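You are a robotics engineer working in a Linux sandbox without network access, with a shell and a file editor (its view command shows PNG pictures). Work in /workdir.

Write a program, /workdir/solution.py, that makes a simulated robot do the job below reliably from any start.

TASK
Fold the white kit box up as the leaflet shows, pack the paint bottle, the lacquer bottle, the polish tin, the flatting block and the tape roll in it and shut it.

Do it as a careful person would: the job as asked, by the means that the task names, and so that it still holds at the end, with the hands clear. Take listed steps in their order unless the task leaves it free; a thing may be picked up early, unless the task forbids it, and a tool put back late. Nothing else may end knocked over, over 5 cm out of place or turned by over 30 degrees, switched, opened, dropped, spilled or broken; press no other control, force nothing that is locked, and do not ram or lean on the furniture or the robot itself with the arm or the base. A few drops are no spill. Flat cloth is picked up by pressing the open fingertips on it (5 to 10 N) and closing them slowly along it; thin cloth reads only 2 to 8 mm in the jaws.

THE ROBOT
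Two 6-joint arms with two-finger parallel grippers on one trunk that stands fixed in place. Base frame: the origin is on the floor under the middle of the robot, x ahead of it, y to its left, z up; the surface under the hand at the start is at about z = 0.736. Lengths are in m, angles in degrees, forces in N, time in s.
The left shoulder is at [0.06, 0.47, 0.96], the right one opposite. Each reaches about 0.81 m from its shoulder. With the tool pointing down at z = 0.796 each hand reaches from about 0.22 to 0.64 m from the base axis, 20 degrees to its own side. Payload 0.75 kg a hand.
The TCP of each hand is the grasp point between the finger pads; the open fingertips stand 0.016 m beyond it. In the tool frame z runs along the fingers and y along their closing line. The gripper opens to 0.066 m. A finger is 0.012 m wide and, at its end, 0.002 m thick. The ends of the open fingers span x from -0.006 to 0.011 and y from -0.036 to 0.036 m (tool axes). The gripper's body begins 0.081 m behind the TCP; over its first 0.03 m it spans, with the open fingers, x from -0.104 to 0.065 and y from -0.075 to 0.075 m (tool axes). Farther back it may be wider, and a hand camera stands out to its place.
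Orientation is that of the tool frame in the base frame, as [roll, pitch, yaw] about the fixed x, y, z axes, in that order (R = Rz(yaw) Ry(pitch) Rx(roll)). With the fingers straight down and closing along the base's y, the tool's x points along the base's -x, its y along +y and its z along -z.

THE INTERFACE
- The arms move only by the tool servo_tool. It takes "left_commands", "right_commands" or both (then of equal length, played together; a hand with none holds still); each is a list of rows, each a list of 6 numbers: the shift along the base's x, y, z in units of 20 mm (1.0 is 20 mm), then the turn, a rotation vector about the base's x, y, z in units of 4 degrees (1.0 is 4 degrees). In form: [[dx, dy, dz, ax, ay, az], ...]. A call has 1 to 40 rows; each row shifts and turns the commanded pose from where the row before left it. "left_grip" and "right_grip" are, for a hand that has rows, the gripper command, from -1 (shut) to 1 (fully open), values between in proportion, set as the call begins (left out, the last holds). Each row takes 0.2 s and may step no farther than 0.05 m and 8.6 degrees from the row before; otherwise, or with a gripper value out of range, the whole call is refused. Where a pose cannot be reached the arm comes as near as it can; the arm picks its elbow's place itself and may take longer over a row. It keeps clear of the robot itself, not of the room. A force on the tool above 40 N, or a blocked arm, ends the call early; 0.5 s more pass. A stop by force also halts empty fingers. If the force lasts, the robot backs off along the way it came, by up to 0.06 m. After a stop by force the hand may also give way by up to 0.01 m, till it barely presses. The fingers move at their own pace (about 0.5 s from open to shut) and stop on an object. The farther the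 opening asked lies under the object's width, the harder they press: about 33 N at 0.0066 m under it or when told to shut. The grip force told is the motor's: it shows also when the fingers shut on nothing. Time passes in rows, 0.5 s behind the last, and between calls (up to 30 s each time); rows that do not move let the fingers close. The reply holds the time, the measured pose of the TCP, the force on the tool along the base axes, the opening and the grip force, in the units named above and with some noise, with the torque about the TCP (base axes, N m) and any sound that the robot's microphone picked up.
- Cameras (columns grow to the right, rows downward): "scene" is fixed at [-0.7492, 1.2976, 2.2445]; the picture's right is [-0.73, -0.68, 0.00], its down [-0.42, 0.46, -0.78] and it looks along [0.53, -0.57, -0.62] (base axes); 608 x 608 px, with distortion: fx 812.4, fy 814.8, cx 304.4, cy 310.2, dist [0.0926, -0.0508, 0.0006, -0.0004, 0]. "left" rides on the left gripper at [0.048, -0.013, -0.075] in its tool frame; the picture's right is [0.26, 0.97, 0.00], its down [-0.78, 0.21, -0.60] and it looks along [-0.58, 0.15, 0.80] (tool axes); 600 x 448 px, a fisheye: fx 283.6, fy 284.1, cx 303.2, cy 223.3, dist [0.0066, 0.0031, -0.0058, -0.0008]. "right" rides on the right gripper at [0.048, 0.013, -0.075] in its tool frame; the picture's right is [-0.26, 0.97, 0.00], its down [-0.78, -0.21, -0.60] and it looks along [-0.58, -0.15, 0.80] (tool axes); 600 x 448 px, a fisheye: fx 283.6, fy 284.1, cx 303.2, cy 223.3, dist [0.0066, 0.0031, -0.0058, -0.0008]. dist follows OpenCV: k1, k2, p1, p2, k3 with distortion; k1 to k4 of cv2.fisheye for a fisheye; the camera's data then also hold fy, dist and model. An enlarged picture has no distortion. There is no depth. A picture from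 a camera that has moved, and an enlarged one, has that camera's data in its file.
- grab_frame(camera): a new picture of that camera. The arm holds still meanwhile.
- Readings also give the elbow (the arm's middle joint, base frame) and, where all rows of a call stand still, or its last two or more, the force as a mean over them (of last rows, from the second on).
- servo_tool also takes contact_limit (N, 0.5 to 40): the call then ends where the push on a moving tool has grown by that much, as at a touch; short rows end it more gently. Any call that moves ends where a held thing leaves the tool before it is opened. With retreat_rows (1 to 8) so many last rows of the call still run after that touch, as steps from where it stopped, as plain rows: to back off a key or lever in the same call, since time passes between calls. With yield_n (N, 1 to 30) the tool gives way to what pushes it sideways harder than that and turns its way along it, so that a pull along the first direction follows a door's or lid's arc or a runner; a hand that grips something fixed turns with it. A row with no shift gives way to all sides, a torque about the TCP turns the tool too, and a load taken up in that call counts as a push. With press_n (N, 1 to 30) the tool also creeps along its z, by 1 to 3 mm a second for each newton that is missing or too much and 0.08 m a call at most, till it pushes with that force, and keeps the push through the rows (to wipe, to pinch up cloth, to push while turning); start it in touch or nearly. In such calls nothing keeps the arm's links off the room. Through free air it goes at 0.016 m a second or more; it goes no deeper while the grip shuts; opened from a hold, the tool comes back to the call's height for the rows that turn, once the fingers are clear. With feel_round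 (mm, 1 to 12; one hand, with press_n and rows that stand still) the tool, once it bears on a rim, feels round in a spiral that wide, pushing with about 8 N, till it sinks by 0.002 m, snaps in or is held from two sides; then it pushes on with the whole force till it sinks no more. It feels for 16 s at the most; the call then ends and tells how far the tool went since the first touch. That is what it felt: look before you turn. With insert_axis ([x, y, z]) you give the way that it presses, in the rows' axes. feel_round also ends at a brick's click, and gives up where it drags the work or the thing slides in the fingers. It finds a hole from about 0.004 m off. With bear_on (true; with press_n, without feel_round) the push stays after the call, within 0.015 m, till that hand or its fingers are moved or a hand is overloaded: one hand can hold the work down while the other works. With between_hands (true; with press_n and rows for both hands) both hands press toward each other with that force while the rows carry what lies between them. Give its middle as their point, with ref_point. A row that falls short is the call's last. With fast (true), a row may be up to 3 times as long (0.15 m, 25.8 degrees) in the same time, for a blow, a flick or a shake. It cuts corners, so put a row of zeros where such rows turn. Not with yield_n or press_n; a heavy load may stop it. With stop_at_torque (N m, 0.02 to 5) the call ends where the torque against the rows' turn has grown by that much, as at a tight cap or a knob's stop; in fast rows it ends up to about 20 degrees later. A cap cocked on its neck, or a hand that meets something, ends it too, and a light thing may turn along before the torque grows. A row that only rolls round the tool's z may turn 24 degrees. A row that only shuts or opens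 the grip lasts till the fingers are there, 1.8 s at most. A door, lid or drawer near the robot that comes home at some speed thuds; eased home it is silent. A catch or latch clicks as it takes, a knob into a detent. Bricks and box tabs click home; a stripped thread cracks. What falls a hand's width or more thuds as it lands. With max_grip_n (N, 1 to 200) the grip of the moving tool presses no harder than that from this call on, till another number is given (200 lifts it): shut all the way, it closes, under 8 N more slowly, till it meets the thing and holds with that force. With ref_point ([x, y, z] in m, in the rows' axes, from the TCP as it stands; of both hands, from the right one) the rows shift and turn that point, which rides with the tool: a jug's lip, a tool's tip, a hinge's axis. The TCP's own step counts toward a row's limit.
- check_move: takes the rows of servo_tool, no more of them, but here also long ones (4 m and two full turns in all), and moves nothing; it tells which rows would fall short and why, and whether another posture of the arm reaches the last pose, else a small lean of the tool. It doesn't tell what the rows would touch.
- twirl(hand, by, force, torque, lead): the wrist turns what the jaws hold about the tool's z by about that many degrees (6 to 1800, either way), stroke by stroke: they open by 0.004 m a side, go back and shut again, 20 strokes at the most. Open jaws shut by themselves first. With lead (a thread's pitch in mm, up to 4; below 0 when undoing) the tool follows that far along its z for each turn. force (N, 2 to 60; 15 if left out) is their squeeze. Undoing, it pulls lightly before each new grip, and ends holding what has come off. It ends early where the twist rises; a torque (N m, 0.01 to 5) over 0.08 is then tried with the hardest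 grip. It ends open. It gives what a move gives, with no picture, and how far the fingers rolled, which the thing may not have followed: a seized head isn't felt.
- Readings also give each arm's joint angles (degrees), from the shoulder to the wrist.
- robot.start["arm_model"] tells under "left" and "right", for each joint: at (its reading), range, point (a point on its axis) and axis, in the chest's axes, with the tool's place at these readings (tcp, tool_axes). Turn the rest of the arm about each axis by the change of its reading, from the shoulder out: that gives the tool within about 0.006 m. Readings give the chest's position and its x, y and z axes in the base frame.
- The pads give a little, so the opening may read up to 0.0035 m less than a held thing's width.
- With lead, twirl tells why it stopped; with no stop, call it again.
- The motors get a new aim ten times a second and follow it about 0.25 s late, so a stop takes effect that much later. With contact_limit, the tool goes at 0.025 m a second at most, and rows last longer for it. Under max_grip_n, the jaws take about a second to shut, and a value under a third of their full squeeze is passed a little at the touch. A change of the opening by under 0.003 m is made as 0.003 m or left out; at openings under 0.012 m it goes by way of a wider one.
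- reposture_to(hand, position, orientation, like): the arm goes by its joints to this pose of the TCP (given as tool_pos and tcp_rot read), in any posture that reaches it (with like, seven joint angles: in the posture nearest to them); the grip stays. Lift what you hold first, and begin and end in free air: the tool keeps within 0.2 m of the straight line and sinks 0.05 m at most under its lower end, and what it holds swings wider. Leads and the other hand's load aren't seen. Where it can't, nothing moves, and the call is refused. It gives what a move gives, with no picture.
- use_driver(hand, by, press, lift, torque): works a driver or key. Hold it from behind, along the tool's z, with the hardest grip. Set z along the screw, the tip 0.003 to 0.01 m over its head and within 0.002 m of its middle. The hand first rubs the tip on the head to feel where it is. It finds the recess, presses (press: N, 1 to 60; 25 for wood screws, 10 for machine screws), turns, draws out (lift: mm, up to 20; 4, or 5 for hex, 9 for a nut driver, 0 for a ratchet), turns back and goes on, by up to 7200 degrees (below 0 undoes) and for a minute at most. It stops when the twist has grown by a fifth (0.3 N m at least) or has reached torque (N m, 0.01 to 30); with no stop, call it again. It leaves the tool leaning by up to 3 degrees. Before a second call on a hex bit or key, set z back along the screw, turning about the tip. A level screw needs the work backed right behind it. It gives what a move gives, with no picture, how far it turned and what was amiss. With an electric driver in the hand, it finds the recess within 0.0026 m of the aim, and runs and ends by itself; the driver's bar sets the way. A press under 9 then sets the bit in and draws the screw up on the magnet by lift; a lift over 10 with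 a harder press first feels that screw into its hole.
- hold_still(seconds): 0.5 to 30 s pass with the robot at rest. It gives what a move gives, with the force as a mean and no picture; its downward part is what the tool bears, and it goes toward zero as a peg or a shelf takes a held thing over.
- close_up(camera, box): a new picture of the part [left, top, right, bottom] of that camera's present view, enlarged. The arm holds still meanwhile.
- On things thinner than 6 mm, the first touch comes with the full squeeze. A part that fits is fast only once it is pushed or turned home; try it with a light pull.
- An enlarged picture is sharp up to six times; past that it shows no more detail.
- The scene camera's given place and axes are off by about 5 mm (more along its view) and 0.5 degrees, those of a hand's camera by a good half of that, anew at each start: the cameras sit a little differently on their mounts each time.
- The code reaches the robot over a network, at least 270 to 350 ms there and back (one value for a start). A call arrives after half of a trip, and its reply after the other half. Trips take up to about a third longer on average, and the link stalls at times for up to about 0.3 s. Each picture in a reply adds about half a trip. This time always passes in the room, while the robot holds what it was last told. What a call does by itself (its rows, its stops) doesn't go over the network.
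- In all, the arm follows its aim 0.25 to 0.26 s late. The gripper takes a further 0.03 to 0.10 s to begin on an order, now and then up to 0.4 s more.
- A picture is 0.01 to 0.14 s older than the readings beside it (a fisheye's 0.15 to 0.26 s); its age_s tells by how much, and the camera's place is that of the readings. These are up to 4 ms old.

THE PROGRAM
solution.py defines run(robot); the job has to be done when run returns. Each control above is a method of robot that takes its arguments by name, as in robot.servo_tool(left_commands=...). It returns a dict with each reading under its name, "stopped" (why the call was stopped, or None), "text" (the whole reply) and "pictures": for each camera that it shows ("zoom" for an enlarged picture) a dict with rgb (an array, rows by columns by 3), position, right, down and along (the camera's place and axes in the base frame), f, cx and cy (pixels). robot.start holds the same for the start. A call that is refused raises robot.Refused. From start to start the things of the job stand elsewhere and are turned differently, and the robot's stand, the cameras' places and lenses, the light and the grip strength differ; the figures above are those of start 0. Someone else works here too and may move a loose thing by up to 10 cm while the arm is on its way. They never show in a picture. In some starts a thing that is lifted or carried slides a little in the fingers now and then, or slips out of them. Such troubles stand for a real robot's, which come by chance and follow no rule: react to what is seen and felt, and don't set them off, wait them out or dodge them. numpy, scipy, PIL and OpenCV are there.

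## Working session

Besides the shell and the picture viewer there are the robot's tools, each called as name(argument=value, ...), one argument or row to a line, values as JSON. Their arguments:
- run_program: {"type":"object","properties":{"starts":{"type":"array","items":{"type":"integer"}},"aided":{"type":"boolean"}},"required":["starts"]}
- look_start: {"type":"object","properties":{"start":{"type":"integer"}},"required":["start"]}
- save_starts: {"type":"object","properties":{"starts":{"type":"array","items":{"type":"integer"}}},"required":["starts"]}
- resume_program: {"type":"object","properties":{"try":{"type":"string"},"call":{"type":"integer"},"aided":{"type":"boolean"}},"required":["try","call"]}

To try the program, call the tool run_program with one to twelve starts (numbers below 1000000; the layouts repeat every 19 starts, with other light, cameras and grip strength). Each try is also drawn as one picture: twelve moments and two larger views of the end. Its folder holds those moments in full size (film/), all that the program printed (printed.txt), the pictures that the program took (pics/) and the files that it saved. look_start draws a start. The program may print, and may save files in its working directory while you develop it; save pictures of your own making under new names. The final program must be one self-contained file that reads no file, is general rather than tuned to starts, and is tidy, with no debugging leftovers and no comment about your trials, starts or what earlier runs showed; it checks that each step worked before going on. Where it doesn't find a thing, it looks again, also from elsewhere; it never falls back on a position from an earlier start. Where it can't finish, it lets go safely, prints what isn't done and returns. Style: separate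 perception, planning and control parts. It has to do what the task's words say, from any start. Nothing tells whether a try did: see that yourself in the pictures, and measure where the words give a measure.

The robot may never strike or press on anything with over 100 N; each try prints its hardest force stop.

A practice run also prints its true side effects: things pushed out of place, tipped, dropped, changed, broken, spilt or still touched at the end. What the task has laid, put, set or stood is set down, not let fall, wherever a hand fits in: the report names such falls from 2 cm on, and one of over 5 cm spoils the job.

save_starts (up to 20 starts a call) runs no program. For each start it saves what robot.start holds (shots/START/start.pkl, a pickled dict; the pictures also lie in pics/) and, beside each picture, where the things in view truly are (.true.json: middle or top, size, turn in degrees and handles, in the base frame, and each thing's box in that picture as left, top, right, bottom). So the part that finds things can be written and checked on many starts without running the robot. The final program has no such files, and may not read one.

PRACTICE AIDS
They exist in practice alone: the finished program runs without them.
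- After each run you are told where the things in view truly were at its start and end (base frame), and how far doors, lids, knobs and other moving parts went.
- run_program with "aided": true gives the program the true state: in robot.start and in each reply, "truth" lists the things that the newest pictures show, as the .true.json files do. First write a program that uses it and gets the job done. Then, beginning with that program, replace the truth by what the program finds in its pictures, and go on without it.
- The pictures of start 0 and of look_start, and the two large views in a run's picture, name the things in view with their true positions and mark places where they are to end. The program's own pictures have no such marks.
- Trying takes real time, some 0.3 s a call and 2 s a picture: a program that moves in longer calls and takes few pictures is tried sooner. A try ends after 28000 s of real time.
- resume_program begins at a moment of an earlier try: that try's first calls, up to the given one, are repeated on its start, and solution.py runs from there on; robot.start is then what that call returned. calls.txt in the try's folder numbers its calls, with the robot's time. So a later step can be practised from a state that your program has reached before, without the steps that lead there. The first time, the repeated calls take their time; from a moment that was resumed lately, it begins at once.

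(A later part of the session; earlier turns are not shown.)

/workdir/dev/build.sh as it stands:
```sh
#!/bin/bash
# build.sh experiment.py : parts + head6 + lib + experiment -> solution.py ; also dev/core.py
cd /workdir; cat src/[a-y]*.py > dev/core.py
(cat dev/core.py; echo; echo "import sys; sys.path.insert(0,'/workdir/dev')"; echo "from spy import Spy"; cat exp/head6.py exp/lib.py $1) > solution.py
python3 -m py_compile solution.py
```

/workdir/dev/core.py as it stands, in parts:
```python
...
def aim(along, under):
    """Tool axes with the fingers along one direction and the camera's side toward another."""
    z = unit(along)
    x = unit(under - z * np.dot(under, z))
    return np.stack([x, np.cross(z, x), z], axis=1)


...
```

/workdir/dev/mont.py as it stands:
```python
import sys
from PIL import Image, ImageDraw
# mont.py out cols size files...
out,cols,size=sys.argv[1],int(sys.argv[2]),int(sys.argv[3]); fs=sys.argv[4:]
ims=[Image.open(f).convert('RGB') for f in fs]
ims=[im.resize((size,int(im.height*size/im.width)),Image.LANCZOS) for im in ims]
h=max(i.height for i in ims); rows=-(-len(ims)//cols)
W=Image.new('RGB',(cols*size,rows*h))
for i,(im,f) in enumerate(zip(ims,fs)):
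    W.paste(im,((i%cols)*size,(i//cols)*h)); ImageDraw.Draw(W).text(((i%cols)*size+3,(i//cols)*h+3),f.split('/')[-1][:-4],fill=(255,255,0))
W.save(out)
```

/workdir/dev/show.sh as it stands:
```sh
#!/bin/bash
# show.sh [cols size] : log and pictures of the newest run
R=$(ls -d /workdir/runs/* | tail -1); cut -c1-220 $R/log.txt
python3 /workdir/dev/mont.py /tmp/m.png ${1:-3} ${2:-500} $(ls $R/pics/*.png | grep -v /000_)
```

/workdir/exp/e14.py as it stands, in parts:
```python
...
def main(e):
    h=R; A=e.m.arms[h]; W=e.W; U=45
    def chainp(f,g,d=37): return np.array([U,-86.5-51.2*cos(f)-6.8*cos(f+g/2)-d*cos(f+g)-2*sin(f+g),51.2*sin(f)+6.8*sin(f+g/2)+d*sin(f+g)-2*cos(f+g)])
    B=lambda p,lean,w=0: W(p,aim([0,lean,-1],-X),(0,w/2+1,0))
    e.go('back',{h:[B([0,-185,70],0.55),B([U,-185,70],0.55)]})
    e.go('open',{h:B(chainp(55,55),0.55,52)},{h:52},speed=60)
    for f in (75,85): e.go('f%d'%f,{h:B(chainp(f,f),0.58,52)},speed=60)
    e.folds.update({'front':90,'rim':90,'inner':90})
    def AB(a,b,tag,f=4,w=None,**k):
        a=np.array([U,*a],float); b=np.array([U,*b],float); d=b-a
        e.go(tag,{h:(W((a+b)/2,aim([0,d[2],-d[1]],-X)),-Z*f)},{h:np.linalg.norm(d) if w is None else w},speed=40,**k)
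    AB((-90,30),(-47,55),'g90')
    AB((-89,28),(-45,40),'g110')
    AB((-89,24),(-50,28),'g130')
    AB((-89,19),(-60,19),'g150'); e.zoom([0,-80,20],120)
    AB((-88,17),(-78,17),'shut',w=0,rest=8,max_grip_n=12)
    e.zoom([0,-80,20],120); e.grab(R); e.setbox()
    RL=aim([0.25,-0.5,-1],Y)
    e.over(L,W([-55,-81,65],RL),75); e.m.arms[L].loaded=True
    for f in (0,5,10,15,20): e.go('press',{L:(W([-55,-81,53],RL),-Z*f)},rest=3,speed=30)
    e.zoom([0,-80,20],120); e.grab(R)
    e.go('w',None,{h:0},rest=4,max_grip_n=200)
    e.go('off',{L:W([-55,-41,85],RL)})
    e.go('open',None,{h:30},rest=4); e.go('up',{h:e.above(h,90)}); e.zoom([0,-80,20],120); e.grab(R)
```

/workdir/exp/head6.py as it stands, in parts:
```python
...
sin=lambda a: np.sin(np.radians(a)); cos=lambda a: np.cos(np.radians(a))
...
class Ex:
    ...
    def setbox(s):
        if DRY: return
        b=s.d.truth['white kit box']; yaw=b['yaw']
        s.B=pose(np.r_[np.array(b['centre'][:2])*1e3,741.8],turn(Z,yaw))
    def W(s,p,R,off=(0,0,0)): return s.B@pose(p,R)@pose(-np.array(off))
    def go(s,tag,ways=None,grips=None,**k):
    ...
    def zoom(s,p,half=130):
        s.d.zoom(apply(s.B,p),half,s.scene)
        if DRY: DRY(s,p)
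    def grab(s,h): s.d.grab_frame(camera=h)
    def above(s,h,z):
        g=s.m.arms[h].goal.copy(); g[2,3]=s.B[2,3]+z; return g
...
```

resume_program(
  try="033_start6",
  call=102,
  aided=true,
)

```text
start 6: the program ran to its end; ended at 336 s after 26 calls; force stops 0; side effects: none; picture: runs/037_start6/film.png
truly, at the start (base frame, m): white kit box middle [0.39, -0.05, 0.742], turned 0.0 degrees; paint bottle middle [0.35, -0.336, 0.751], turned -85.0 degrees; white kit box inside top [0.39, -0.049, 0.743], turned 0.0 degrees; lacquer bottle middle [0.384, -0.455, 0.751], turned -91.0 degrees; polish tin middle [0.49, -0.34, 0.75], turned 131.0 degrees; flatting block middle [0.283, 0.336, 0.75], turned -37.0 degrees; tape roll middle [0.444, 0.369, 0.749], turned 100.0 degrees; white kit box back wall middle [0.39, 0.062, 0.742], turned to -0.0 degrees (shut 90.0, open 0.0); white kit box left back ear middle [0.268, 0.062, 0.742], turned to 0.0 degrees (shut 90.0, open 0.0); white kit box lid middle [0.39, 0.169, 0.742], turned to 0.0 degrees (shut 90.0, open 0.0); white kit box left lid wing middle [0.279, 0.172, 0.742], turned to 0.0 degrees (shut 90.0, open 0.0); white kit box left side middle [0.268, -0.05, 0.742], turned to 0.0 degrees (shut 90.0, open 0.0); white kit box right back ear middle [0.512, 0.061, 0.742], turned to 0.0 degrees (shut 90.0, open 0.0); white kit box right lid wing middle [0.502, 0.172, 0.742], turned to 0.0 degrees (shut 90.0, open 0.0); white kit box left front ear middle [0.268, -0.163, 0.742], turned to -0.0 degrees (shut 90.0, open 0.0); white kit box right side middle [0.512, -0.05, 0.742], turned to 0.0 degrees (shut 90.0, open 0.0)
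truly, at the end (base frame, m): white kit box middle [0.401, -0.036, 0.742], turned 2.0 degrees; paint bottle middle [0.35, -0.336, 0.751], turned -85.0 degrees; white kit box inside top [0.401, -0.035, 0.743], turned 2.0 degrees; lacquer bottle middle [0.384, -0.455, 0.751], turned -91.0 degrees; polish tin middle [0.49, -0.34, 0.75], turned 131.0 degrees; flatting block middle [0.283, 0.336, 0.75], turned -37.0 degrees; white kit box right front ear middle [0.477, -0.118, 0.773], turned to 89.8 degrees (shut 90.0, open 0.0); white kit box left front ear middle [0.333, -0.122, 0.771], turned to 89.3 degrees (shut 90.0, open 0.0); white kit box left side middle [0.301, -0.039, 0.767], turned to 83.1 degrees (shut 90.0, open 0.0); white kit box front wall middle [0.404, -0.148, 0.747], turned to 11.5 degrees (shut 90.0, open 0.0); white kit box wall top middle [0.405, -0.176, 0.754], turned to 20.3 degrees (shut 90.0, open 0.0); white kit box inner wall middle [0.405, -0.2, 0.769], turned to 0.5 degrees (shut 90.0, open 0.0); white kit box right side middle [0.503, -0.034, 0.767], turned to 77.4 degrees (shut 90.0, open 0.0); white kit box left back ear middle [0.327, 0.046, 0.771], turned to 87.6 degrees (shut 90.0, open 0.0); white kit box right back ear middle [0.473, 0.05, 0.773], turned to 88.5 degrees (shut 90.0, open 0.0); white kit box back wall middle [0.398, 0.076, 0.742], turned to -0.0 degrees (shut 90.0, open 0.0)
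truly, parts that move: white kit box back wall turns from 90 (shut) to 0 (open) degrees: -0 at the start, -0 to -0 on the way, -0 at the end; white kit box left back ear turns from 90 (shut) to 0 (open) degrees: 0 at the start, 0 to 87.6 on the way, 87.6 at the end; white kit box lid turns from 90 (shut) to 0 (open) degrees: 0 at the start, 0 to 0 on the way, 0 at the end; white kit box left lid wing turns from 90 (shut) to 0 (open) degrees: 0 at the start, 0 to 0 on the way, 0 at the end; white kit box left side turns from 90 (shut) to 0 (open) degrees: 0 at the start, 0 to 92 on the way, 83.1 at the end; white kit box right back ear turns from 90 (shut) to 0 (open) degrees: 0 at the start, 0 to 88.6 on the way, 88.5 at the end; white kit box right lid wing turns from 90 (shut) to 0 (open) degrees: 0 at the start, 0 to 0 on the way, 0 at the end; white kit box left front ear turns from 90 (shut) to 0 (open) degrees: -0 at the start, -0 to 99.5 on the way, 89.3 at the end
```

```bash
cd /workdir && dev/show.sh 4 450
```

```text
103 back r [ 46 -186 68] e[ 1 0 -1] F[-12 -4 2] w0 | fw=11.5 iw=0.6 lbe=87.6 ls=79.5 rbe=88.6 rfe=90.1 rs=77.8 wt=20.3 box [401, -36, 742] 2 0
104 open r [ 46 -129 71] e[ 1 0 -1] F[-11 -6 4] w52 | fw=11.5 iw=0.6 lbe=87.6 ls=79.5 rbe=88.6 rfe=90.1 rs=77.8 wt=20.3 box [401, -36, 742] 2 0
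105 f75 r [ 46 -89 62] e[1 0 0] F[-10 -7 4] w52 | fw=11.5 iw=0.6 lbe=87.6 ls=79.5 rbe=88.6 rfe=90.1 rs=77.8 wt=20.3 box [401, -36, 742] 2 0
106 f85 r [ 45 -75 51] e[ 0 -1 0] F[-10 -7 4] w52 | fw=11.5 iw=0.6 lbe=87.6 ls=79.5 rbe=88.6 rfe=90.1 rs=77.8 wt=20.3 box [401, -36, 742] 2 0
107 g90 r [ 43 -72 36] e[-2 -3 -6] F[-11 -7 4] w49 | fw=11.5 iw=0.6 lbe=87.6 lfe=89.1 rbe=88.6 rfe=90.1 rs=77.8 wt=20.3 box [401, -36, 742] 2 0
108 g110 r [ 43 -69 28] e[-2 -2 -6] F[-10 -8 2] w46 | fw=11.5 iw=0.6 lbe=87.6 lfe=89.1 rbe=88.6 rfe=90.1 rs=77.8 wt=20.3 box [401, -36, 742] 2 0
109 g130 r [ 44 -72 20] e[-1 -3 -6] F[-12 -12 2] w39 | fw=11.5 iw=0.6 lbe=87.6 lfe=89.1 rbe=88.6 rfe=90.1 rs=77.8 wt=20.3 box [401, -36, 742] 2 0
110 g150 r [ 44 -77 14] e[-1 -2 -5] F[-14 -13 2] w29 | fw=11.5 iw=0.6 lbe=87.6 lfe=89.1 rbe=88.6 rfe=90.1 rs=77.8 wt=20.3 box [401, -36, 742] 2 0
112 shut r [ 42 -85 10] e[-3 -2 -7] F[11 10 -3] w2 | fw=11.5 iw=0.6 lbe=87.6 lfe=89.1 rbe=88.6 rfe=88.6 rs=77.8 wt=20.3 box [401, -36, 742] 2 0
115 over l [-56 -77 62] e[-1 4 -3] F[-7 16 2] w0 | fw=11.5 iw=0.6 lbe=87.6 lfe=89.1 ls=79.5 rbe=88.5 rfe=89.3 rs=77.6 wt=20.3 box [401, -36, 742] 2 0
116 press l [-55 -80 52] e[ 0 1 -1] F[-3 7 4] w0 | fw=11.5 iw=0.6 lbe=87.6 lfe=89.1 ls=79.5 rbe=88.5 rfe=89.5 rs=77.6 wt=20.3 box [401, -36, 742] 2 0
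117 press l [-53 -77 48] e[ 2 4 -5] F[-3 10 6] w0 | fw=11.5 iw=0.5 lbe=87.6 lfe=92.5 ls=83.0 rbe=88.5 rfe=89.6 rs=77.6 wt=20.3 box [401, -36, 742] 2 0
118 press l [-48 -72 42] e[ 7 9 -11] F[4 2 8] w0 | fw=11.5 iw=0.5 lbe=87.6 lfe=98.0 ls=90.1 rbe=88.5 rfe=89.6 rs=77.5 wt=20.3 box [401, -36, 742] 2 0
119 press l [-47 -71 40] e[ 8 10 -13] F[ 5 0 12] w0 | fw=11.5 iw=0.5 lbe=87.6 lfe=99.2 ls=92.0 rbe=88.5 rfe=89.6 rs=77.5 wt=20.3 box [401, -36, 742] 2 0
120 press l [-47 -71 40] e[ 8 10 -13] F[ 6 -2 15] w0 | fw=11.5 iw=0.5 lbe=87.6 lfe=99.4 ls=92.0 rbe=88.5 rfe=89.6 rs=77.5 wt=20.3 box [401, -36, 742] 2 0
123 w r [ 40 -85 10] e[-3 -1 -7] F[7 8 0] w2 | fw=11.5 iw=0.5 lbe=87.6 lfe=99.5 ls=92.0 rbe=88.5 rfe=89.6 rs=77.5 wt=20.3 box [401, -36, 742] 2 0
124 off l [-54 -42 85] e[ 1 -1 0] F[ 9 -18 -4] w0 | fw=11.5 iw=0.5 lbe=87.6 lfe=89.3 ls=83.1 rbe=88.5 rfe=89.8 rs=77.4 wt=20.3 box [401, -36, 742] 2 0
125 open r [ 41 -85 10] e[-3 -2 -7] F[ 8 7 -6] w30 | fw=11.5 iw=0.5 lbe=87.6 lfe=89.3 ls=83.1 rbe=88.5 rfe=89.8 rs=77.4 wt=20.3 box [401, -36, 742] 2 0
126 up r [ 45 -84 90] e[1 0 0] F[-1 -1 -8] w30 | fw=11.5 iw=0.5 lbe=87.6 lfe=89.3 ls=83.1 rbe=88.5 rfe=89.8 rs=77.4 wt=20.3 box [401, -36, 742] 2 0
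```

View /tmp/m.png

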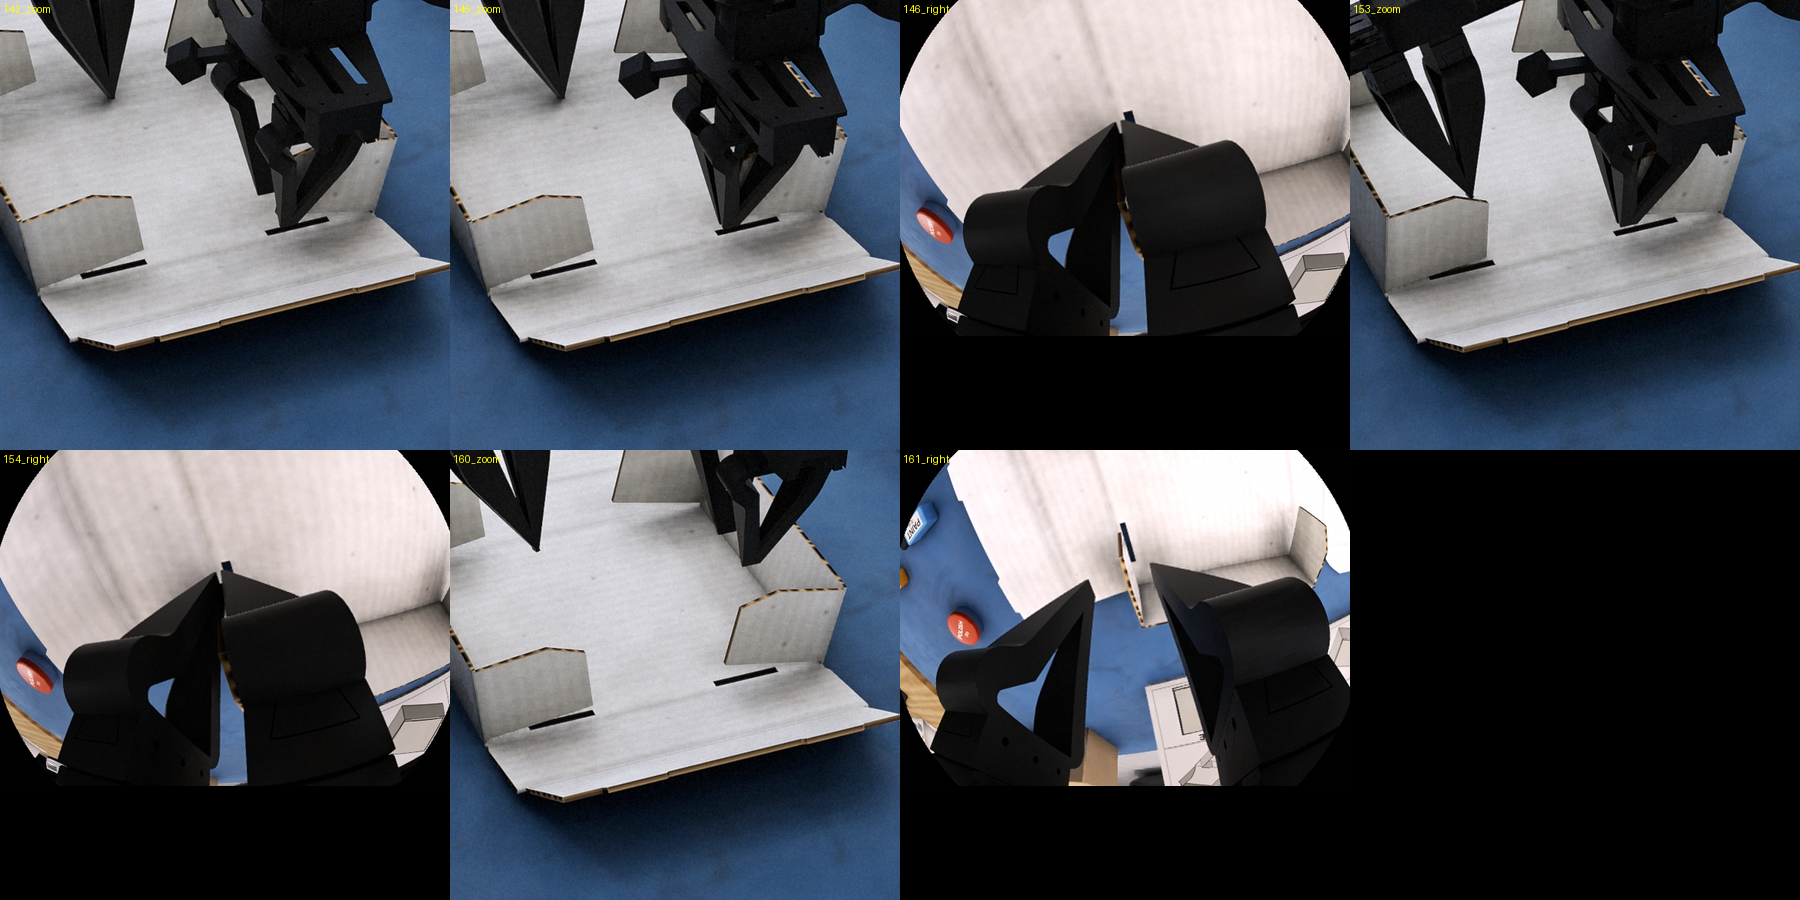

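```bash
cd /workdir && sed -i "s|e.go('back',{h:\[B(\[0,-185,70\],0.55),B(\[U,-185,70\],0.55)\]})|e.go('back',{h:[B([0,-195,50],0.55),B([U,-195,20],0.55),B(chainp(15,15),.55),B(chainp(30,30),.55),B(chainp(45,45),.55)]})|" exp/e14.py; dev/build.sh exp/e14.py; python3 dev/dry.py
```

```text
(no output)
```

resume_program(
  try="033_start6",
  call=102,
  aided=true,
)

```text
start 6: the program ran to its end; ended at 336 s after 26 calls; force stops 0; side effects: kit box front is still touched; kit box inner is still touched; picture: runs/038_start6/film.png
truly, at the start (base frame, m): white kit box middle [0.39, -0.05, 0.742], turned 0.0 degrees; paint bottle middle [0.35, -0.336, 0.751], turned -85.0 degrees; white kit box inside top [0.39, -0.049, 0.743], turned 0.0 degrees; lacquer bottle middle [0.384, -0.455, 0.751], turned -91.0 degrees; polish tin middle [0.49, -0.34, 0.75], turned 131.0 degrees; flatting block middle [0.283, 0.336, 0.75], turned -37.0 degrees; tape roll middle [0.444, 0.369, 0.749], turned 100.0 degrees; white kit box back wall middle [0.39, 0.062, 0.742], turned to -0.0 degrees (shut 90.0, open 0.0); white kit box left back ear middle [0.268, 0.062, 0.742], turned to 0.0 degrees (shut 90.0, open 0.0); white kit box lid middle [0.39, 0.169, 0.742], turned to 0.0 degrees (shut 90.0, open 0.0); white kit box left lid wing middle [0.279, 0.172, 0.742], turned to 0.0 degrees (shut 90.0, open 0.0); white kit box left side middle [0.268, -0.05, 0.742], turned to 0.0 degrees (shut 90.0, open 0.0); white kit box right back ear middle [0.512, 0.061, 0.742], turned to 0.0 degrees (shut 90.0, open 0.0); white kit box right lid wing middle [0.502, 0.172, 0.742], turned to 0.0 degrees (shut 90.0, open 0.0); white kit box left front ear middle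 [0.268, -0.163, 0.742], turned to -0.0 degrees (shut 90.0, open 0.0); white kit box right side middle [0.512, -0.05, 0.742], turned to 0.0 degrees (shut 90.0, open 0.0)
truly, at the end (base frame, m): white kit box middle [0.401, -0.05, 0.79], turned 1.0 degrees; paint bottle middle [0.35, -0.336, 0.751], turned -85.0 degrees; white kit box inside top [0.401, -0.048, 0.791], turned 1.0 degrees; lacquer bottle middle [0.384, -0.455, 0.751], turned -91.0 degrees; polish tin middle [0.49, -0.34, 0.75], turned 131.0 degrees; flatting block middle [0.283, 0.336, 0.75], turned -37.0 degrees; white kit box right front ear middle [0.469, -0.127, 0.832], turned to 89.3 degrees (shut 90.0, open 0.0); white kit box inner wall middle [0.401, -0.111, 0.838], turned to 95.3 degrees (shut 90.0, open 0.0); white kit box wall top middle [0.401, -0.127, 0.857], turned to 45.0 degrees (shut 90.0, open 0.0); white kit box front wall middle [0.401, -0.133, 0.83], turned to 86.5 degrees (shut 90.0, open 0.0); white kit box left side middle [0.302, -0.048, 0.813], turned to 87.6 degrees (shut 90.0, open 0.0); white kit box left front ear middle [0.333, -0.129, 0.829], turned to 89.3 degrees (shut 90.0, open 0.0); white kit box right side middle [0.498, -0.044, 0.817], turned to 87.6 degrees (shut 90.0, open 0.0); white kit box left back ear middle [0.33, 0.036, 0.8], turned to 87.4 degrees (shut 90.0, open 0.0); white kit box back wall middle [0.399, 0.061, 0.771], turned to 1.6 degrees (shut 90.0, open 0.0); white kit box right back ear middle [0.468, 0.038, 0.803], turned to 88.4 degrees (shut 90.0, open 0.0)
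truly, parts that move: white kit box back wall turns from 90 (shut) to 0 (open) degrees: -0 at the start, -0.7 to 1.6 on the way, 1.6 at the end; white kit box left back ear turns from 90 (shut) to 0 (open) degrees: 0 at the start, 0 to 87.6 on the way, 87.4 at the end; white kit box lid turns from 90 (shut) to 0 (open) degrees: 0 at the start, 0 to 0 on the way, 0 at the end; white kit box left lid wing turns from 90 (shut) to 0 (open) degrees: 0 at the start, 0 to 0 on the way, 0 at the end; white kit box left side turns from 90 (shut) to 0 (open) degrees: 0 at the start, 0 to 88.1 on the way, 87.6 at the end; white kit box right back ear turns from 90 (shut) to 0 (open) degrees: 0 at the start, 0 to 88.6 on the way, 88.4 at the end; white kit box right lid wing turns from 90 (shut) to 0 (open) degrees: 0 at the start, 0 to 0 on the way, 0 at the end; white kit box left front ear turns from 90 (shut) to 0 (open) degrees: -0 at the start, -0 to 90 on the way, 89.3 at the end
```

```bash
cd /workdir && dev/show.sh 4 450
```

```text
103 back r [ 47 -132 79] e[ 2 -4 0] F[-1 -4 -2] w0 | fw=37.8 iw=9.2 lbe=87.6 ls=79.5 rbe=88.6 rfe=90.1 rs=77.8 wt=41.8 box [401, -36, 742] 2 0
104 open r [ 47 -132 72] e[ 2 -3 1] F[-4 -3 6] w52 | fw=54.1 iw=8.8 lbe=87.6 ls=79.5 rbe=88.6 rfe=90.1 rs=77.8 wt=41.5 box [401, -36, 742] 2 0
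105 f75 r [ 47 -88 66] e[2 1 4] F[-8 -6 6] w52 | fw=85.5 iw=8.8 lbe=87.6 ls=79.5 rbe=88.6 rfe=90.7 rs=77.8 wt=42.0 box [401, -36, 742] 2 0
106 f85 r [ 47 -75 57] e[ 2 -1 6] F[-11 -10 9] w52 | fw=91.8 iw=21.4 lbe=87.6 ls=80.0 rbe=88.6 rfe=101.4 rs=78.7 wt=42.7 box [401, -36, 742] 2 0
107 g90 r [ 47 -71 44] e[ 2 -3 2] F[-14 -11 11] w49 | fw=91.5 iw=52.8 lbe=87.6 ls=80.6 rbe=88.6 rfe=101.2 rs=80.7 wt=37.2 box [401, -36, 742] 2 0
108 g110 r [ 50 -68 46] e[ 5 -1 12] F[-15 -15 17] w45 | fw=91.4 iw=64.7 lbe=87.6 ls=81.2 rbe=88.6 rfe=100.3 rs=81.8 wt=33.7 box [401, -36, 742] 2 0
109 g130 r [ 51 -68 35] e[6 1 9] F[-2 -5 12] w39 | fw=90.7 iw=91.3 lbe=87.6 ls=82.8 rbe=88.6 rfe=93.3 rs=83.6 wt=30.8 box [401, -36, 742] 2 0
110 g150 r [ 51 -73 30] e[ 6 2 11] F[-12 -12 15] w31 | fw=88.9 iw=105.7 lbe=87.6 ls=84.3 rbe=88.6 rfe=89.4 rs=84.4 wt=33.1 box [401, -35, 742] 2 0
112 shut r [ 49 -78 25] e[4 5 8] F[13 13 -1] w21 | fw=89.4 iw=114.4 lbe=87.6 ls=86.3 rbe=88.6 rfe=89.5 rs=86.3 wt=41.5 box [401, -36, 742] 1 0
115 over l [-56 -78 63] e[-1 3 -2] F[-6 12 2] w0 | fw=90.5 iw=122.7 lbe=87.6 lfe=89.9 ls=87.4 rbe=88.6 rfe=89.9 rs=87.4 wt=48.7 box [400, -35, 742] 1 0
116 press l [-56 -81 56] e[-1 0 3] F[-3 7 6] w0 | fw=90.5 iw=122.2 lbe=87.6 lfe=89.9 ls=87.6 rbe=88.6 rfe=89.9 rs=87.6 wt=51.5 box [400, -35, 742] 2 0
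117 press l [-55 -82 56] e[ 0 -1 3] F[-5 10 10] w0 | fw=90.5 iw=121.7 lbe=87.6 lfe=90.0 ls=87.7 rbe=88.6 rfe=90.0 rs=87.7 wt=54.3 box [400, -35, 742] 2 0
118 press l [-55 -82 55] e[ 0 -1 2] F[ 4 -7 17] w0 | bw=-0.7 fw=90.5 iw=120.6 lbe=87.6 lfe=90.0 ls=87.8 rbe=88.6 rfe=90.0 rs=87.8 wt=57.9 box [400, -35, 742] 2 0
119 press l [-55 -81 55] e[0 0 2] F[ 6 -11 21] w0 | bw=-0.7 fw=90.5 iw=119.2 lbe=87.6 lfe=90.0 ls=87.9 rbe=88.6 rfe=90.0 rs=87.9 wt=60.3 box [400, -35, 742] 2 0
120 press l [-55 -81 55] e[0 0 2] F[ 8 -16 26] w0 | fw=90.5 iw=118.4 lbe=87.6 lfe=90.0 ls=88.0 rbe=88.6 rfe=90.0 rs=88.0 wt=61.2 box [400, -35, 742] 2 0
123 w r [ 49 -83 24] e[4 0 7] F[ 2 1 -2] w8 | fw=90.4 iw=117.0 lbe=87.6 lfe=89.9 ls=88.1 rbe=88.6 rfe=89.9 rs=88.1 wt=62.7 box [400, -35, 742] 2 0
124 off l [-55 -42 85] e[ 0 -1 0] F[ 9 -18 -4] w0 | fw=90.4 iw=116.9 lbe=87.6 lfe=89.9 ls=88.1 rbe=88.6 rfe=89.9 rs=88.1 wt=62.7 box [400, -35, 742] 2 0
125 open r [ 48 -82 24] e[3 1 7] F[1 1 0] w30 | fw=88.2 iw=103.2 lbe=87.5 lfe=89.4 ls=87.7 rbe=88.5 rfe=89.4 rs=87.7 wt=49.6 box [400, -39, 742] 2 0
126 up r [ 47 -84 89] e[ 2 -1 -1] F[-1 -1 -9] w30 | bw=1.6 fw=86.5 iw=95.5 lbe=87.4 lfe=89.3 ls=87.6 rbe=88.4 rfe=89.3 rs=87.6 wt=45.0 box [400, -50, 789] 1 10
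```

View /tmp/m.png

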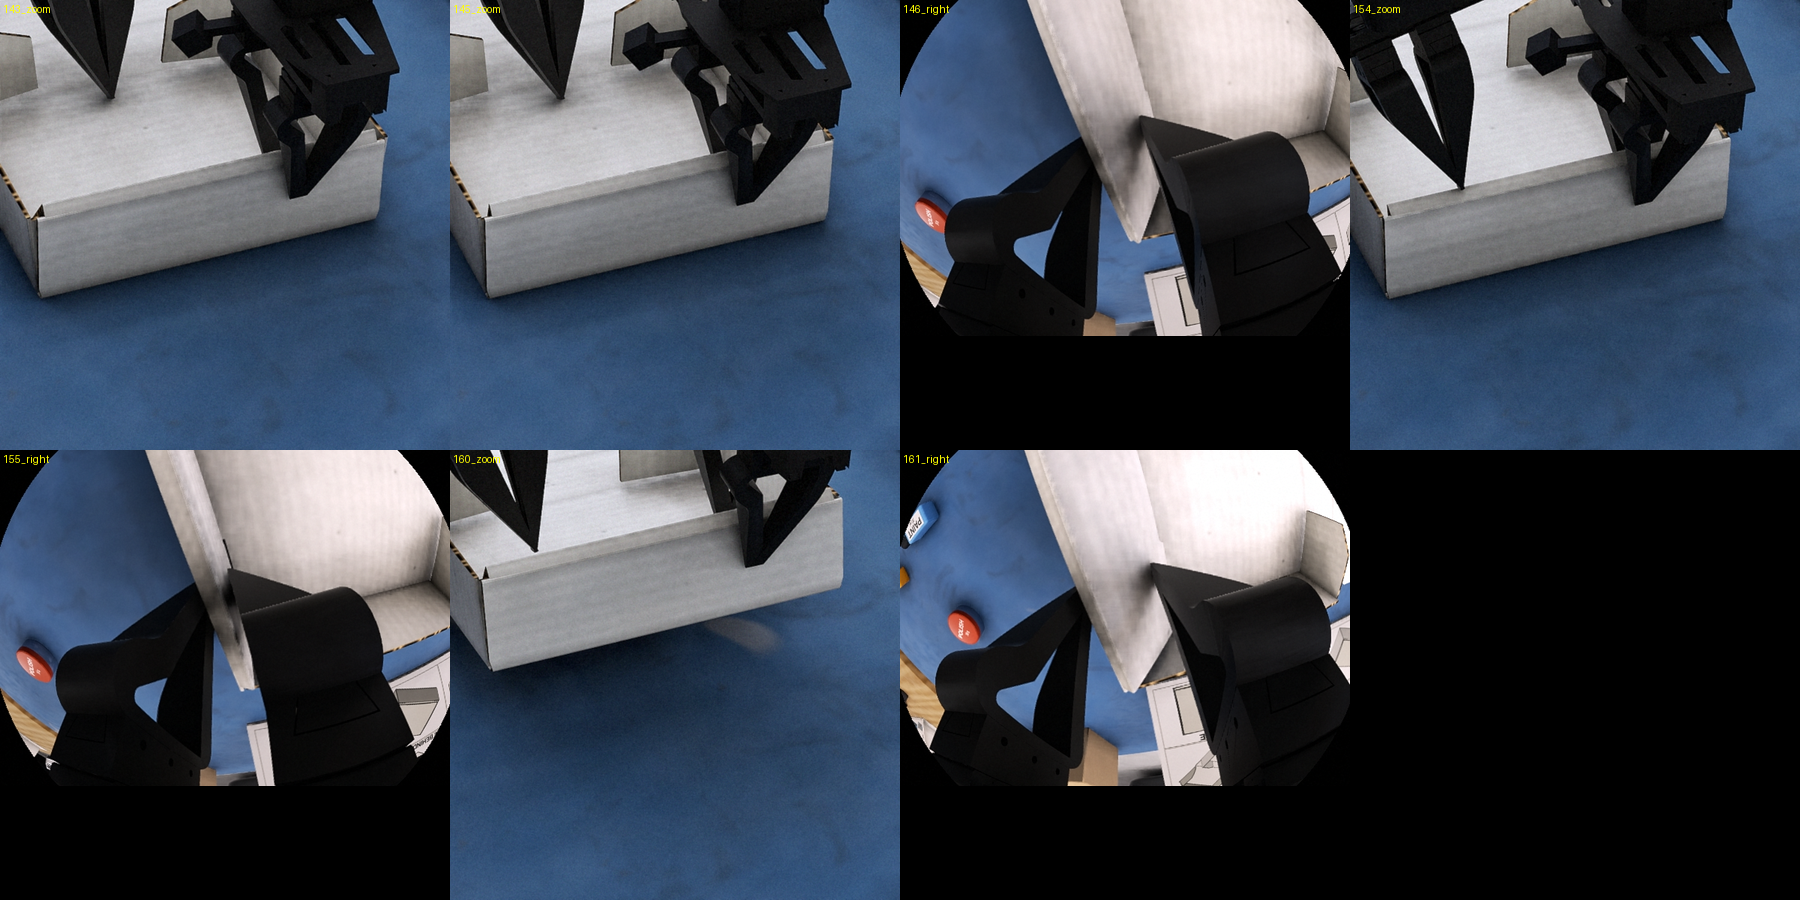

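```bash
cd /workdir && python3 - <<'EOF'
import pickle,numpy as np,cv2
log=pickle.load(open(f'runs/038_start6/log.pkl','rb'))
for i in (21,):
    for t in log[i]['reply']['truth']:
        if 'kit' in t['name']: print(t)
a=cv2.imread('runs/038_start6/pics/155_right.png')[80:240,220:380]
b=cv2.imread('runs/035_start6/pics/153_right.png')[0:160,180:340]
c=cv2.imread('runs/037_start6/pics/160_zoom.png'); print(c.shape); n=c.shape[0]; c=c[int(.35*n):int(.7*n),int(.03*n):int(.38*n)]
cv2.imwrite('/tmp/m.png',np.hstack([cv2.resize(x,(600,600),interpolation=cv2.INTER_CUBIC) for x in (a,b,c)]))
EOF
```

```text
{'name': 'white kit box', 'centre': [0.4, -0.035, 0.742], 'size': [0.193, 0.173, 0.003], 'yaw': 2.0, 'tilt': 0, 'foot_top_z': [0.74, 0.744]}
{'name': 'white kit box inside', 'top': [0.4, -0.033, 0.743], 'size': [0.166, 0.136], 'yaw': 2.0}
{'name': 'white kit box right front ear', 'centre': [0.47, -0.116, 0.768], 'handles': [[0.448, -0.117, 0.765]], 'moves': 'turns', 'axis': [-0.03, 0.0, -1.0], 'pivot': [0.5, -0.115, 0.768], 'now': 89.9, 'shut_open': [90.0, 0.0]}
{'name': 'white kit box left front ear', 'centre': [0.334, -0.121, 0.768], 'handles': [[0.357, -0.12, 0.759]], 'moves': 'turns', 'axis': [-0.03, 0.0, 1.0], 'pivot': [0.305, -0.122, 0.768], 'now': 89.9, 'shut_open': [90.0, 0.0]}
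{'name': 'white kit box inner wall', 'centre': [0.402, -0.115, 0.771], 'handles': [[0.402, -0.115, 0.754]], 'moves': 'turns', 'axis': [-1.0, -0.03, 0.0], 'pivot': [0.402, -0.115, 0.796], 'now': 117.0, 'shut_open': [90.0, 0.0]}
{'name': 'white kit box wall top', 'centre': [0.402, -0.118, 0.795], 'moves': 'turns', 'axis': [-1.0, -0.03, 0.0], 'pivot': [0.403, -0.121, 0.793], 'now': 62.7, 'shut_open': [90.0, 0.0]}
{'name': 'white kit box front wall', 'centre': [0.403, -0.122, 0.768], 'moves': 'turns', 'axis': [-1.0, -0.03, 0.0], 'pivot': [0.403, -0.122, 0.742], 'now': 90.4, 'shut_open': [90.0, 0.0]}
{'name': 'white kit box right side', 'centre': [0.497, -0.032, 0.768], 'moves': 'turns', 'axis': [0.03, -1.0, 0.0], 'pivot': [0.496, -0.032, 0.742], 'now': 88.1, 'shut_open': [90.0, 0.0]}
{'name': 'white kit box left side', 'centre': [0.302, -0.038, 0.768], 'moves': 'turns', 'axis': [-0.03, 1.0, 0.0], 'pivot': [0.303, -0.038, 0.742], 'now': 88.1, 'shut_open': [90.0, 0.0]}
{'name': 'white kit box left back ear', 'centre': [0.328, 0.047, 0.768], 'handles': [[0.35, 0.049, 0.759]], 'moves': 'turns', 'axis': [0.03, 0.0, -1.0], 'pivot': [0.3, 0.045, 0.768], 'now': 87.6, 'shut_open': [90.0, 0.0]}
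{'name': 'white kit box right back ear', 'centre': [0.466, 0.051, 0.768], 'handles': [[0.444, 0.051, 0.765]], 'moves': 'turns', 'axis': [0.03, 0.0, 1.0], 'pivot': [0.494, 0.051, 0.768], 'now': 88.6, 'shut_open': [90.0, 0.0]}
{'name': 'white kit box back wall', 'centre': [0.396, 0.077, 0.742], 'moves': 'turns', 'axis': [1.0, 0.03, 0.0], 'pivot': [0.397, 0.051, 0.742], 'now': -0.2, 'shut_open': [90.0, 0.0]}
(608, 608, 3)
```

View /tmp/m.png

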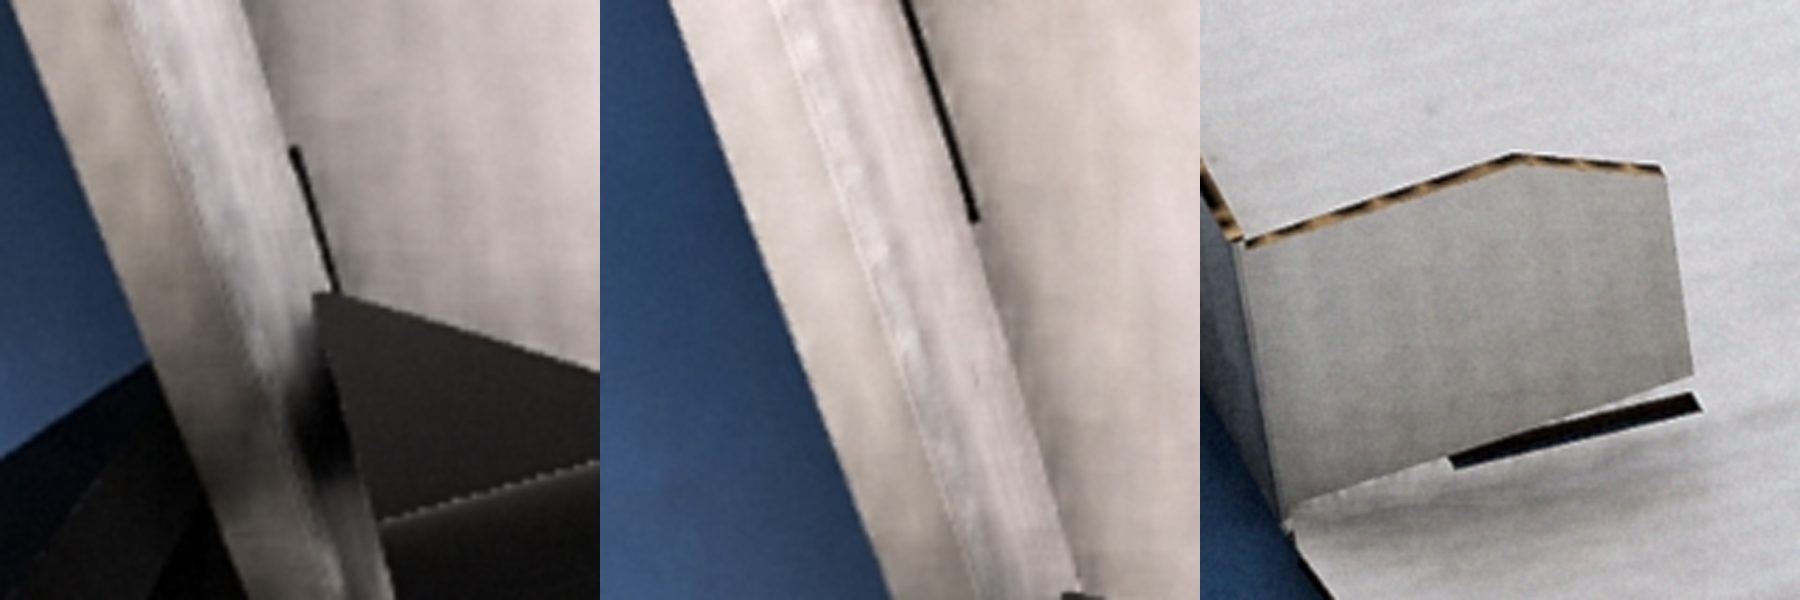

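```bash
cd /workdir && cat > exp/e14.py <<'EOF'
RESUME=(33,119)
def main(e):
    h=R; A=e.m.arms[h]; W=e.W; U=0; e.setbox()
    def chainp(f,g,d=37): return np.array([U,-86.5-51.2*cos(f)-6.8*cos(f+g/2)-d*cos(f+g)-2*sin(f+g),51.2*sin(f)+6.8*sin(f+g/2)+d*sin(f+g)-2*cos(f+g)])
    B=lambda p,lean,w=0: W(p,aim([0,lean,-1],-X),(0,w/2+1,0))
    Af=lambda f,r,lean,w=52: W([U,-86.5-r*cos(f)-1.5*sin(f),r*sin(f)-1.5*cos(f)],aim([0,lean,-1],-X),(0,-w/2,0))
    e.go('back',{h:[B([0,-160,95],0.55),B([U,-160,12],0.55)]},{h:0})
    e.go('raise',{h:[B([U,-86.5-42*cos(f),42*sin(f)],0.55) for f in (15,40,60,80,92)]},speed=60)
    e.d.hold_still(seconds=5); e.zoom([0,-80,20],120)
    e.go('back',{h:[B([U,-150,30],0.55),B([U,-150,100],0.55)]})
    e.go('open',{h:B(chainp(50,70),0.58,52)},{h:52},speed=60)
    for f in (65,75,85): e.go('f%d'%f,{h:Af(f,38,0.58)},speed=60)
    e.zoom([0,-80,20],120)
    e.folds.update({'front':90,'rim':90,'inner':90})
    def AB(a,b,tag,f=4,w=None,**k):
        a=np.array([U,*a],float); b=np.array([U,*b],float); d=b-a
        e.go(tag,{h:(W((a+b)/2,aim([0,d[2],-d[1]],-X)),-Z*f)},{h:np.linalg.norm(d) if w is None else w},speed=40,**k)
    AB((-90,30),(-47,55),'g90')
    AB((-89,28),(-45,40),'g110')
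    AB((-89,24),(-50,28),'g130')
    AB((-89,19),(-60,19),'g150'); e.zoom([0,-80,20],120)
    AB((-88,17),(-78,17),'shut',w=0,rest=8)
    e.zoom([0,-80,20],120); e.grab(R); e.setbox()
    e.go('open',None,{h:40},rest=4); e.go('up',{h:e.above(h,90)}); e.zoom([0,-80,20],120); e.grab(R)
EOF
dev/build.sh exp/e14.py; python3 dev/dry.py
```

```text
(no output)
```

resume_program(
  try="033_start6",
  call=119,
  aided=true,
)

```text
start 6: the program ran to its end; ended at 348 s after 14 calls; force stops 1, the hardest at 45 N; side effects: kit box is still touched; kit box front is still touched; kit box inner is still touched; picture: runs/039_start6/film.png
truly, at the start (base frame, m): white kit box middle [0.39, -0.05, 0.742], turned 0.0 degrees; paint bottle middle [0.35, -0.336, 0.751], turned -85.0 degrees; white kit box inside top [0.39, -0.049, 0.743], turned 0.0 degrees; lacquer bottle middle [0.384, -0.455, 0.751], turned -91.0 degrees; polish tin middle [0.49, -0.34, 0.75], turned 131.0 degrees; flatting block middle [0.283, 0.336, 0.75], turned -37.0 degrees; tape roll middle [0.444, 0.369, 0.749], turned 100.0 degrees; white kit box back wall middle [0.39, 0.062, 0.742], turned to -0.0 degrees (shut 90.0, open 0.0); white kit box left back ear middle [0.268, 0.062, 0.742], turned to 0.0 degrees (shut 90.0, open 0.0); white kit box lid middle [0.39, 0.169, 0.742], turned to 0.0 degrees (shut 90.0, open 0.0); white kit box left lid wing middle [0.279, 0.172, 0.742], turned to 0.0 degrees (shut 90.0, open 0.0); white kit box left side middle [0.268, -0.05, 0.742], turned to 0.0 degrees (shut 90.0, open 0.0); white kit box right back ear middle [0.512, 0.061, 0.742], turned to 0.0 degrees (shut 90.0, open 0.0); white kit box right lid wing middle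 [0.502, 0.172, 0.742], turned to 0.0 degrees (shut 90.0, open 0.0); white kit box left front ear middle [0.268, -0.163, 0.742], turned to -0.0 degrees (shut 90.0, open 0.0); white kit box right side middle [0.512, -0.05, 0.742], turned to 0.0 degrees (shut 90.0, open 0.0)
truly, at the end (base frame, m): white kit box middle [0.402, -0.035, 0.742], turned 2.0 degrees; paint bottle middle [0.35, -0.336, 0.751], turned -85.0 degrees; white kit box inside top [0.402, -0.033, 0.743], turned 2.0 degrees; lacquer bottle middle [0.384, -0.455, 0.751], turned -91.0 degrees; polish tin middle [0.49, -0.34, 0.75], turned 131.0 degrees; flatting block middle [0.283, 0.336, 0.75], turned -37.0 degrees; tape roll middle [0.444, 0.369, 0.749], turned 100.0 degrees; white kit box inner wall middle [0.403, -0.09, 0.791], turned to 17.3 degrees (shut 90.0, open 0.0); white kit box wall top middle [0.404, -0.118, 0.794], turned to 79.0 degrees (shut 90.0, open 0.0); white kit box front wall middle [0.404, -0.122, 0.768], turned to 90.0 degrees (shut 90.0, open 0.0); white kit box back wall middle [0.398, 0.077, 0.742], turned to 0.0 degrees (shut 90.0, open 0.0); white kit box left back ear middle [0.331, 0.047, 0.768], turned to 87.6 degrees (shut 90.0, open 0.0); white kit box right back ear middle [0.466, 0.051, 0.767], turned to 88.6 degrees (shut 90.0, open 0.0); white kit box right front ear middle [0.477, -0.097, 0.767], turned to 131.2 degrees (shut 90.0, open 0.0); white kit box left front ear middle [0.334, -0.109, 0.768], turned to 112.1 degrees (shut 90.0, open 0.0); white kit box right side middle [0.497, -0.032, 0.768], turned to 91.5 degrees (shut 90.0, open 0.0)
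truly, parts that move: white kit box back wall turns from 90 (shut) to 0 (open) degrees: -0 at the start, -0 to -0 on the way, 0 at the end; white kit box left back ear turns from 90 (shut) to 0 (open) degrees: 0 at the start, 0 to 87.6 on the way, 87.6 at the end; white kit box lid turns from 90 (shut) to 0 (open) degrees: 0 at the start, 0 to 0 on the way, 0 at the end; white kit box left lid wing turns from 90 (shut) to 0 (open) degrees: 0 at the start, 0 to 0 on the way, 0 at the end; white kit box left side turns from 90 (shut) to 0 (open) degrees: 0 at the start, 0 to 91.2 on the way, 91.2 at the end; white kit box right back ear turns from 90 (shut) to 0 (open) degrees: 0 at the start, 0 to 88.6 on the way, 88.6 at the end; white kit box right lid wing turns from 90 (shut) to 0 (open) degrees: 0 at the start, 0 to 0 on the way, 0 at the end; white kit box left front ear turns from 90 (shut) to 0 (open) degrees: -0 at the start, -0 to 130 on the way, 112.1 at the end
```

```bash
cd /workdir && dev/show.sh 4 450
```

```text
120 back r [ 0 -161 12] e[ 0 -1 1] F[-4 -3 5] w0 | fw=30.4 iw=14.5 lbe=87.6 lfe=89.3 ls=75.5 rbe=88.6 rfe=90.3 wt=79.8 box [401, -36, 742] 2 0
121 raise r [ 1 -91 38] e[ 1 -5 -3] F[-13 -12 5] w0 | fw=88.6 iw=12.3 lbe=87.6 lfe=112.0 ls=76.9 rbe=88.6 rfe=113.8 wt=63.0 box [401, -36, 742] 2 0
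124 back r [ 1 -151 100] e[1 0 1] F[-1 1 -8] w0 | fw=48.8 iw=12.2 lbe=87.6 ls=76.9 rbe=88.6 rfe=90.3 rs=75.9 wt=64.5 box [401, -36, 742] 2 0
125 open r [ -1 -128 65] e[-1 -1 0] F[-10 -6 4] w52 | fw=48.8 iw=12.2 lbe=87.6 lfe=89.3 ls=76.9 rbe=88.6 rfe=90.3 wt=64.5 box [401, -36, 742] 2 0
126 f65 r [ 0 -81 49] e[0 0 2] F[-9 -7 6] w52 | fw=72.6 iw=13.2 lbe=87.6 lfe=108.9 ls=79.0 rbe=88.6 rfe=110.6 wt=81.8 box [401, -36, 742] 2 0
127 f75 r [ 0 -77 49] e[ 0 -2 0] F[-10 -10 5] w52 | fw=73.5 iw=13.2 lbe=87.6 lfe=109.6 ls=79.5 rbe=88.6 rfe=111.3 wt=81.7 box [401, -36, 742] 2 0
128 f85 r [ 1 -73 49] e[ 1 -4 -2] F[-12 -12 4] w52 | fw=79.2 iw=13.2 lbe=87.6 lfe=111.6 ls=79.9 rbe=88.6 rfe=113.5 wt=77.5 box [401, -36, 742] 2 0
130 g90 r [ 1 -69 45] e[ 1 -1 2] F[ 2 0 12] w50 | fw=85.6 iw=13.4 lbe=87.6 lfe=120.2 ls=82.8 rbe=88.6 rfe=122.4 wt=76.5 box [401, -36, 742] 2 0
131 g110 r [ 2 -67 44] e[ 2 0 10] F[-16 -19 20] w45 | fw=91.8 iw=15.8 lbe=87.6 lfe=130.0 ls=91.2 rbe=88.6 rfe=133.3 wt=78.5 box [401, -36, 742] 2 0
   # 13 stopped in row 3 (right hand): the force on the tool passed its limit at 45 N (the readings are from after the stop); the commanded pose is now the measured one ['stopped in row 3 (right hand): the force on the t
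132 g130 STOP r [ 4 -65 47] e[0 0 0] F[9 6 6] w46 | fw=90.0 iw=17.3 lbe=87.6 lfe=112.6 rbe=88.6 rfe=131.3 rs=91.6 wt=79.1 box [402, -35, 742] 2 0
```

View /tmp/m.png

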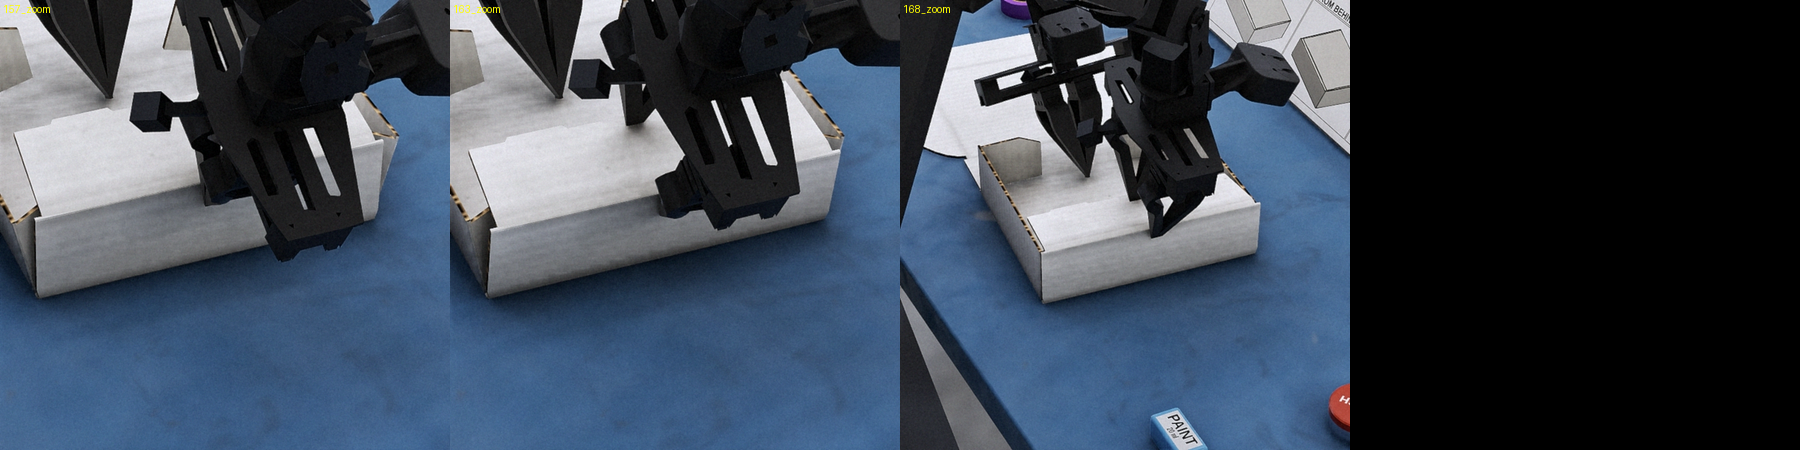

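```bash
cd /workdir && cat > exp/e14.py <<'EOF'
RESUME=(38,123)
def main(e):
    h=R; A=e.m.arms[h]; W=e.W
    e.zoom([0,-80,20],120)
    for w in (22,22,34,34,46):
        e.go('open',None,{h:w},rest=5)
        e.go('shut',None,{h:0},rest=6)
    e.zoom([0,-80,20],120)
    e.d.hold_still(seconds=15); e.go('w',None,{h:0},rest=2)
    RL=aim([0.25,-0.5,-1],Y)
    for f in (24,27): e.go('press',{L:(W([-55,-81,53],RL),-Z*f)},rest=3,speed=30)
    e.zoom([0,-80,20],120); e.grab(R)
EOF
dev/build.sh exp/e14.py
```

```text
(no output)
```

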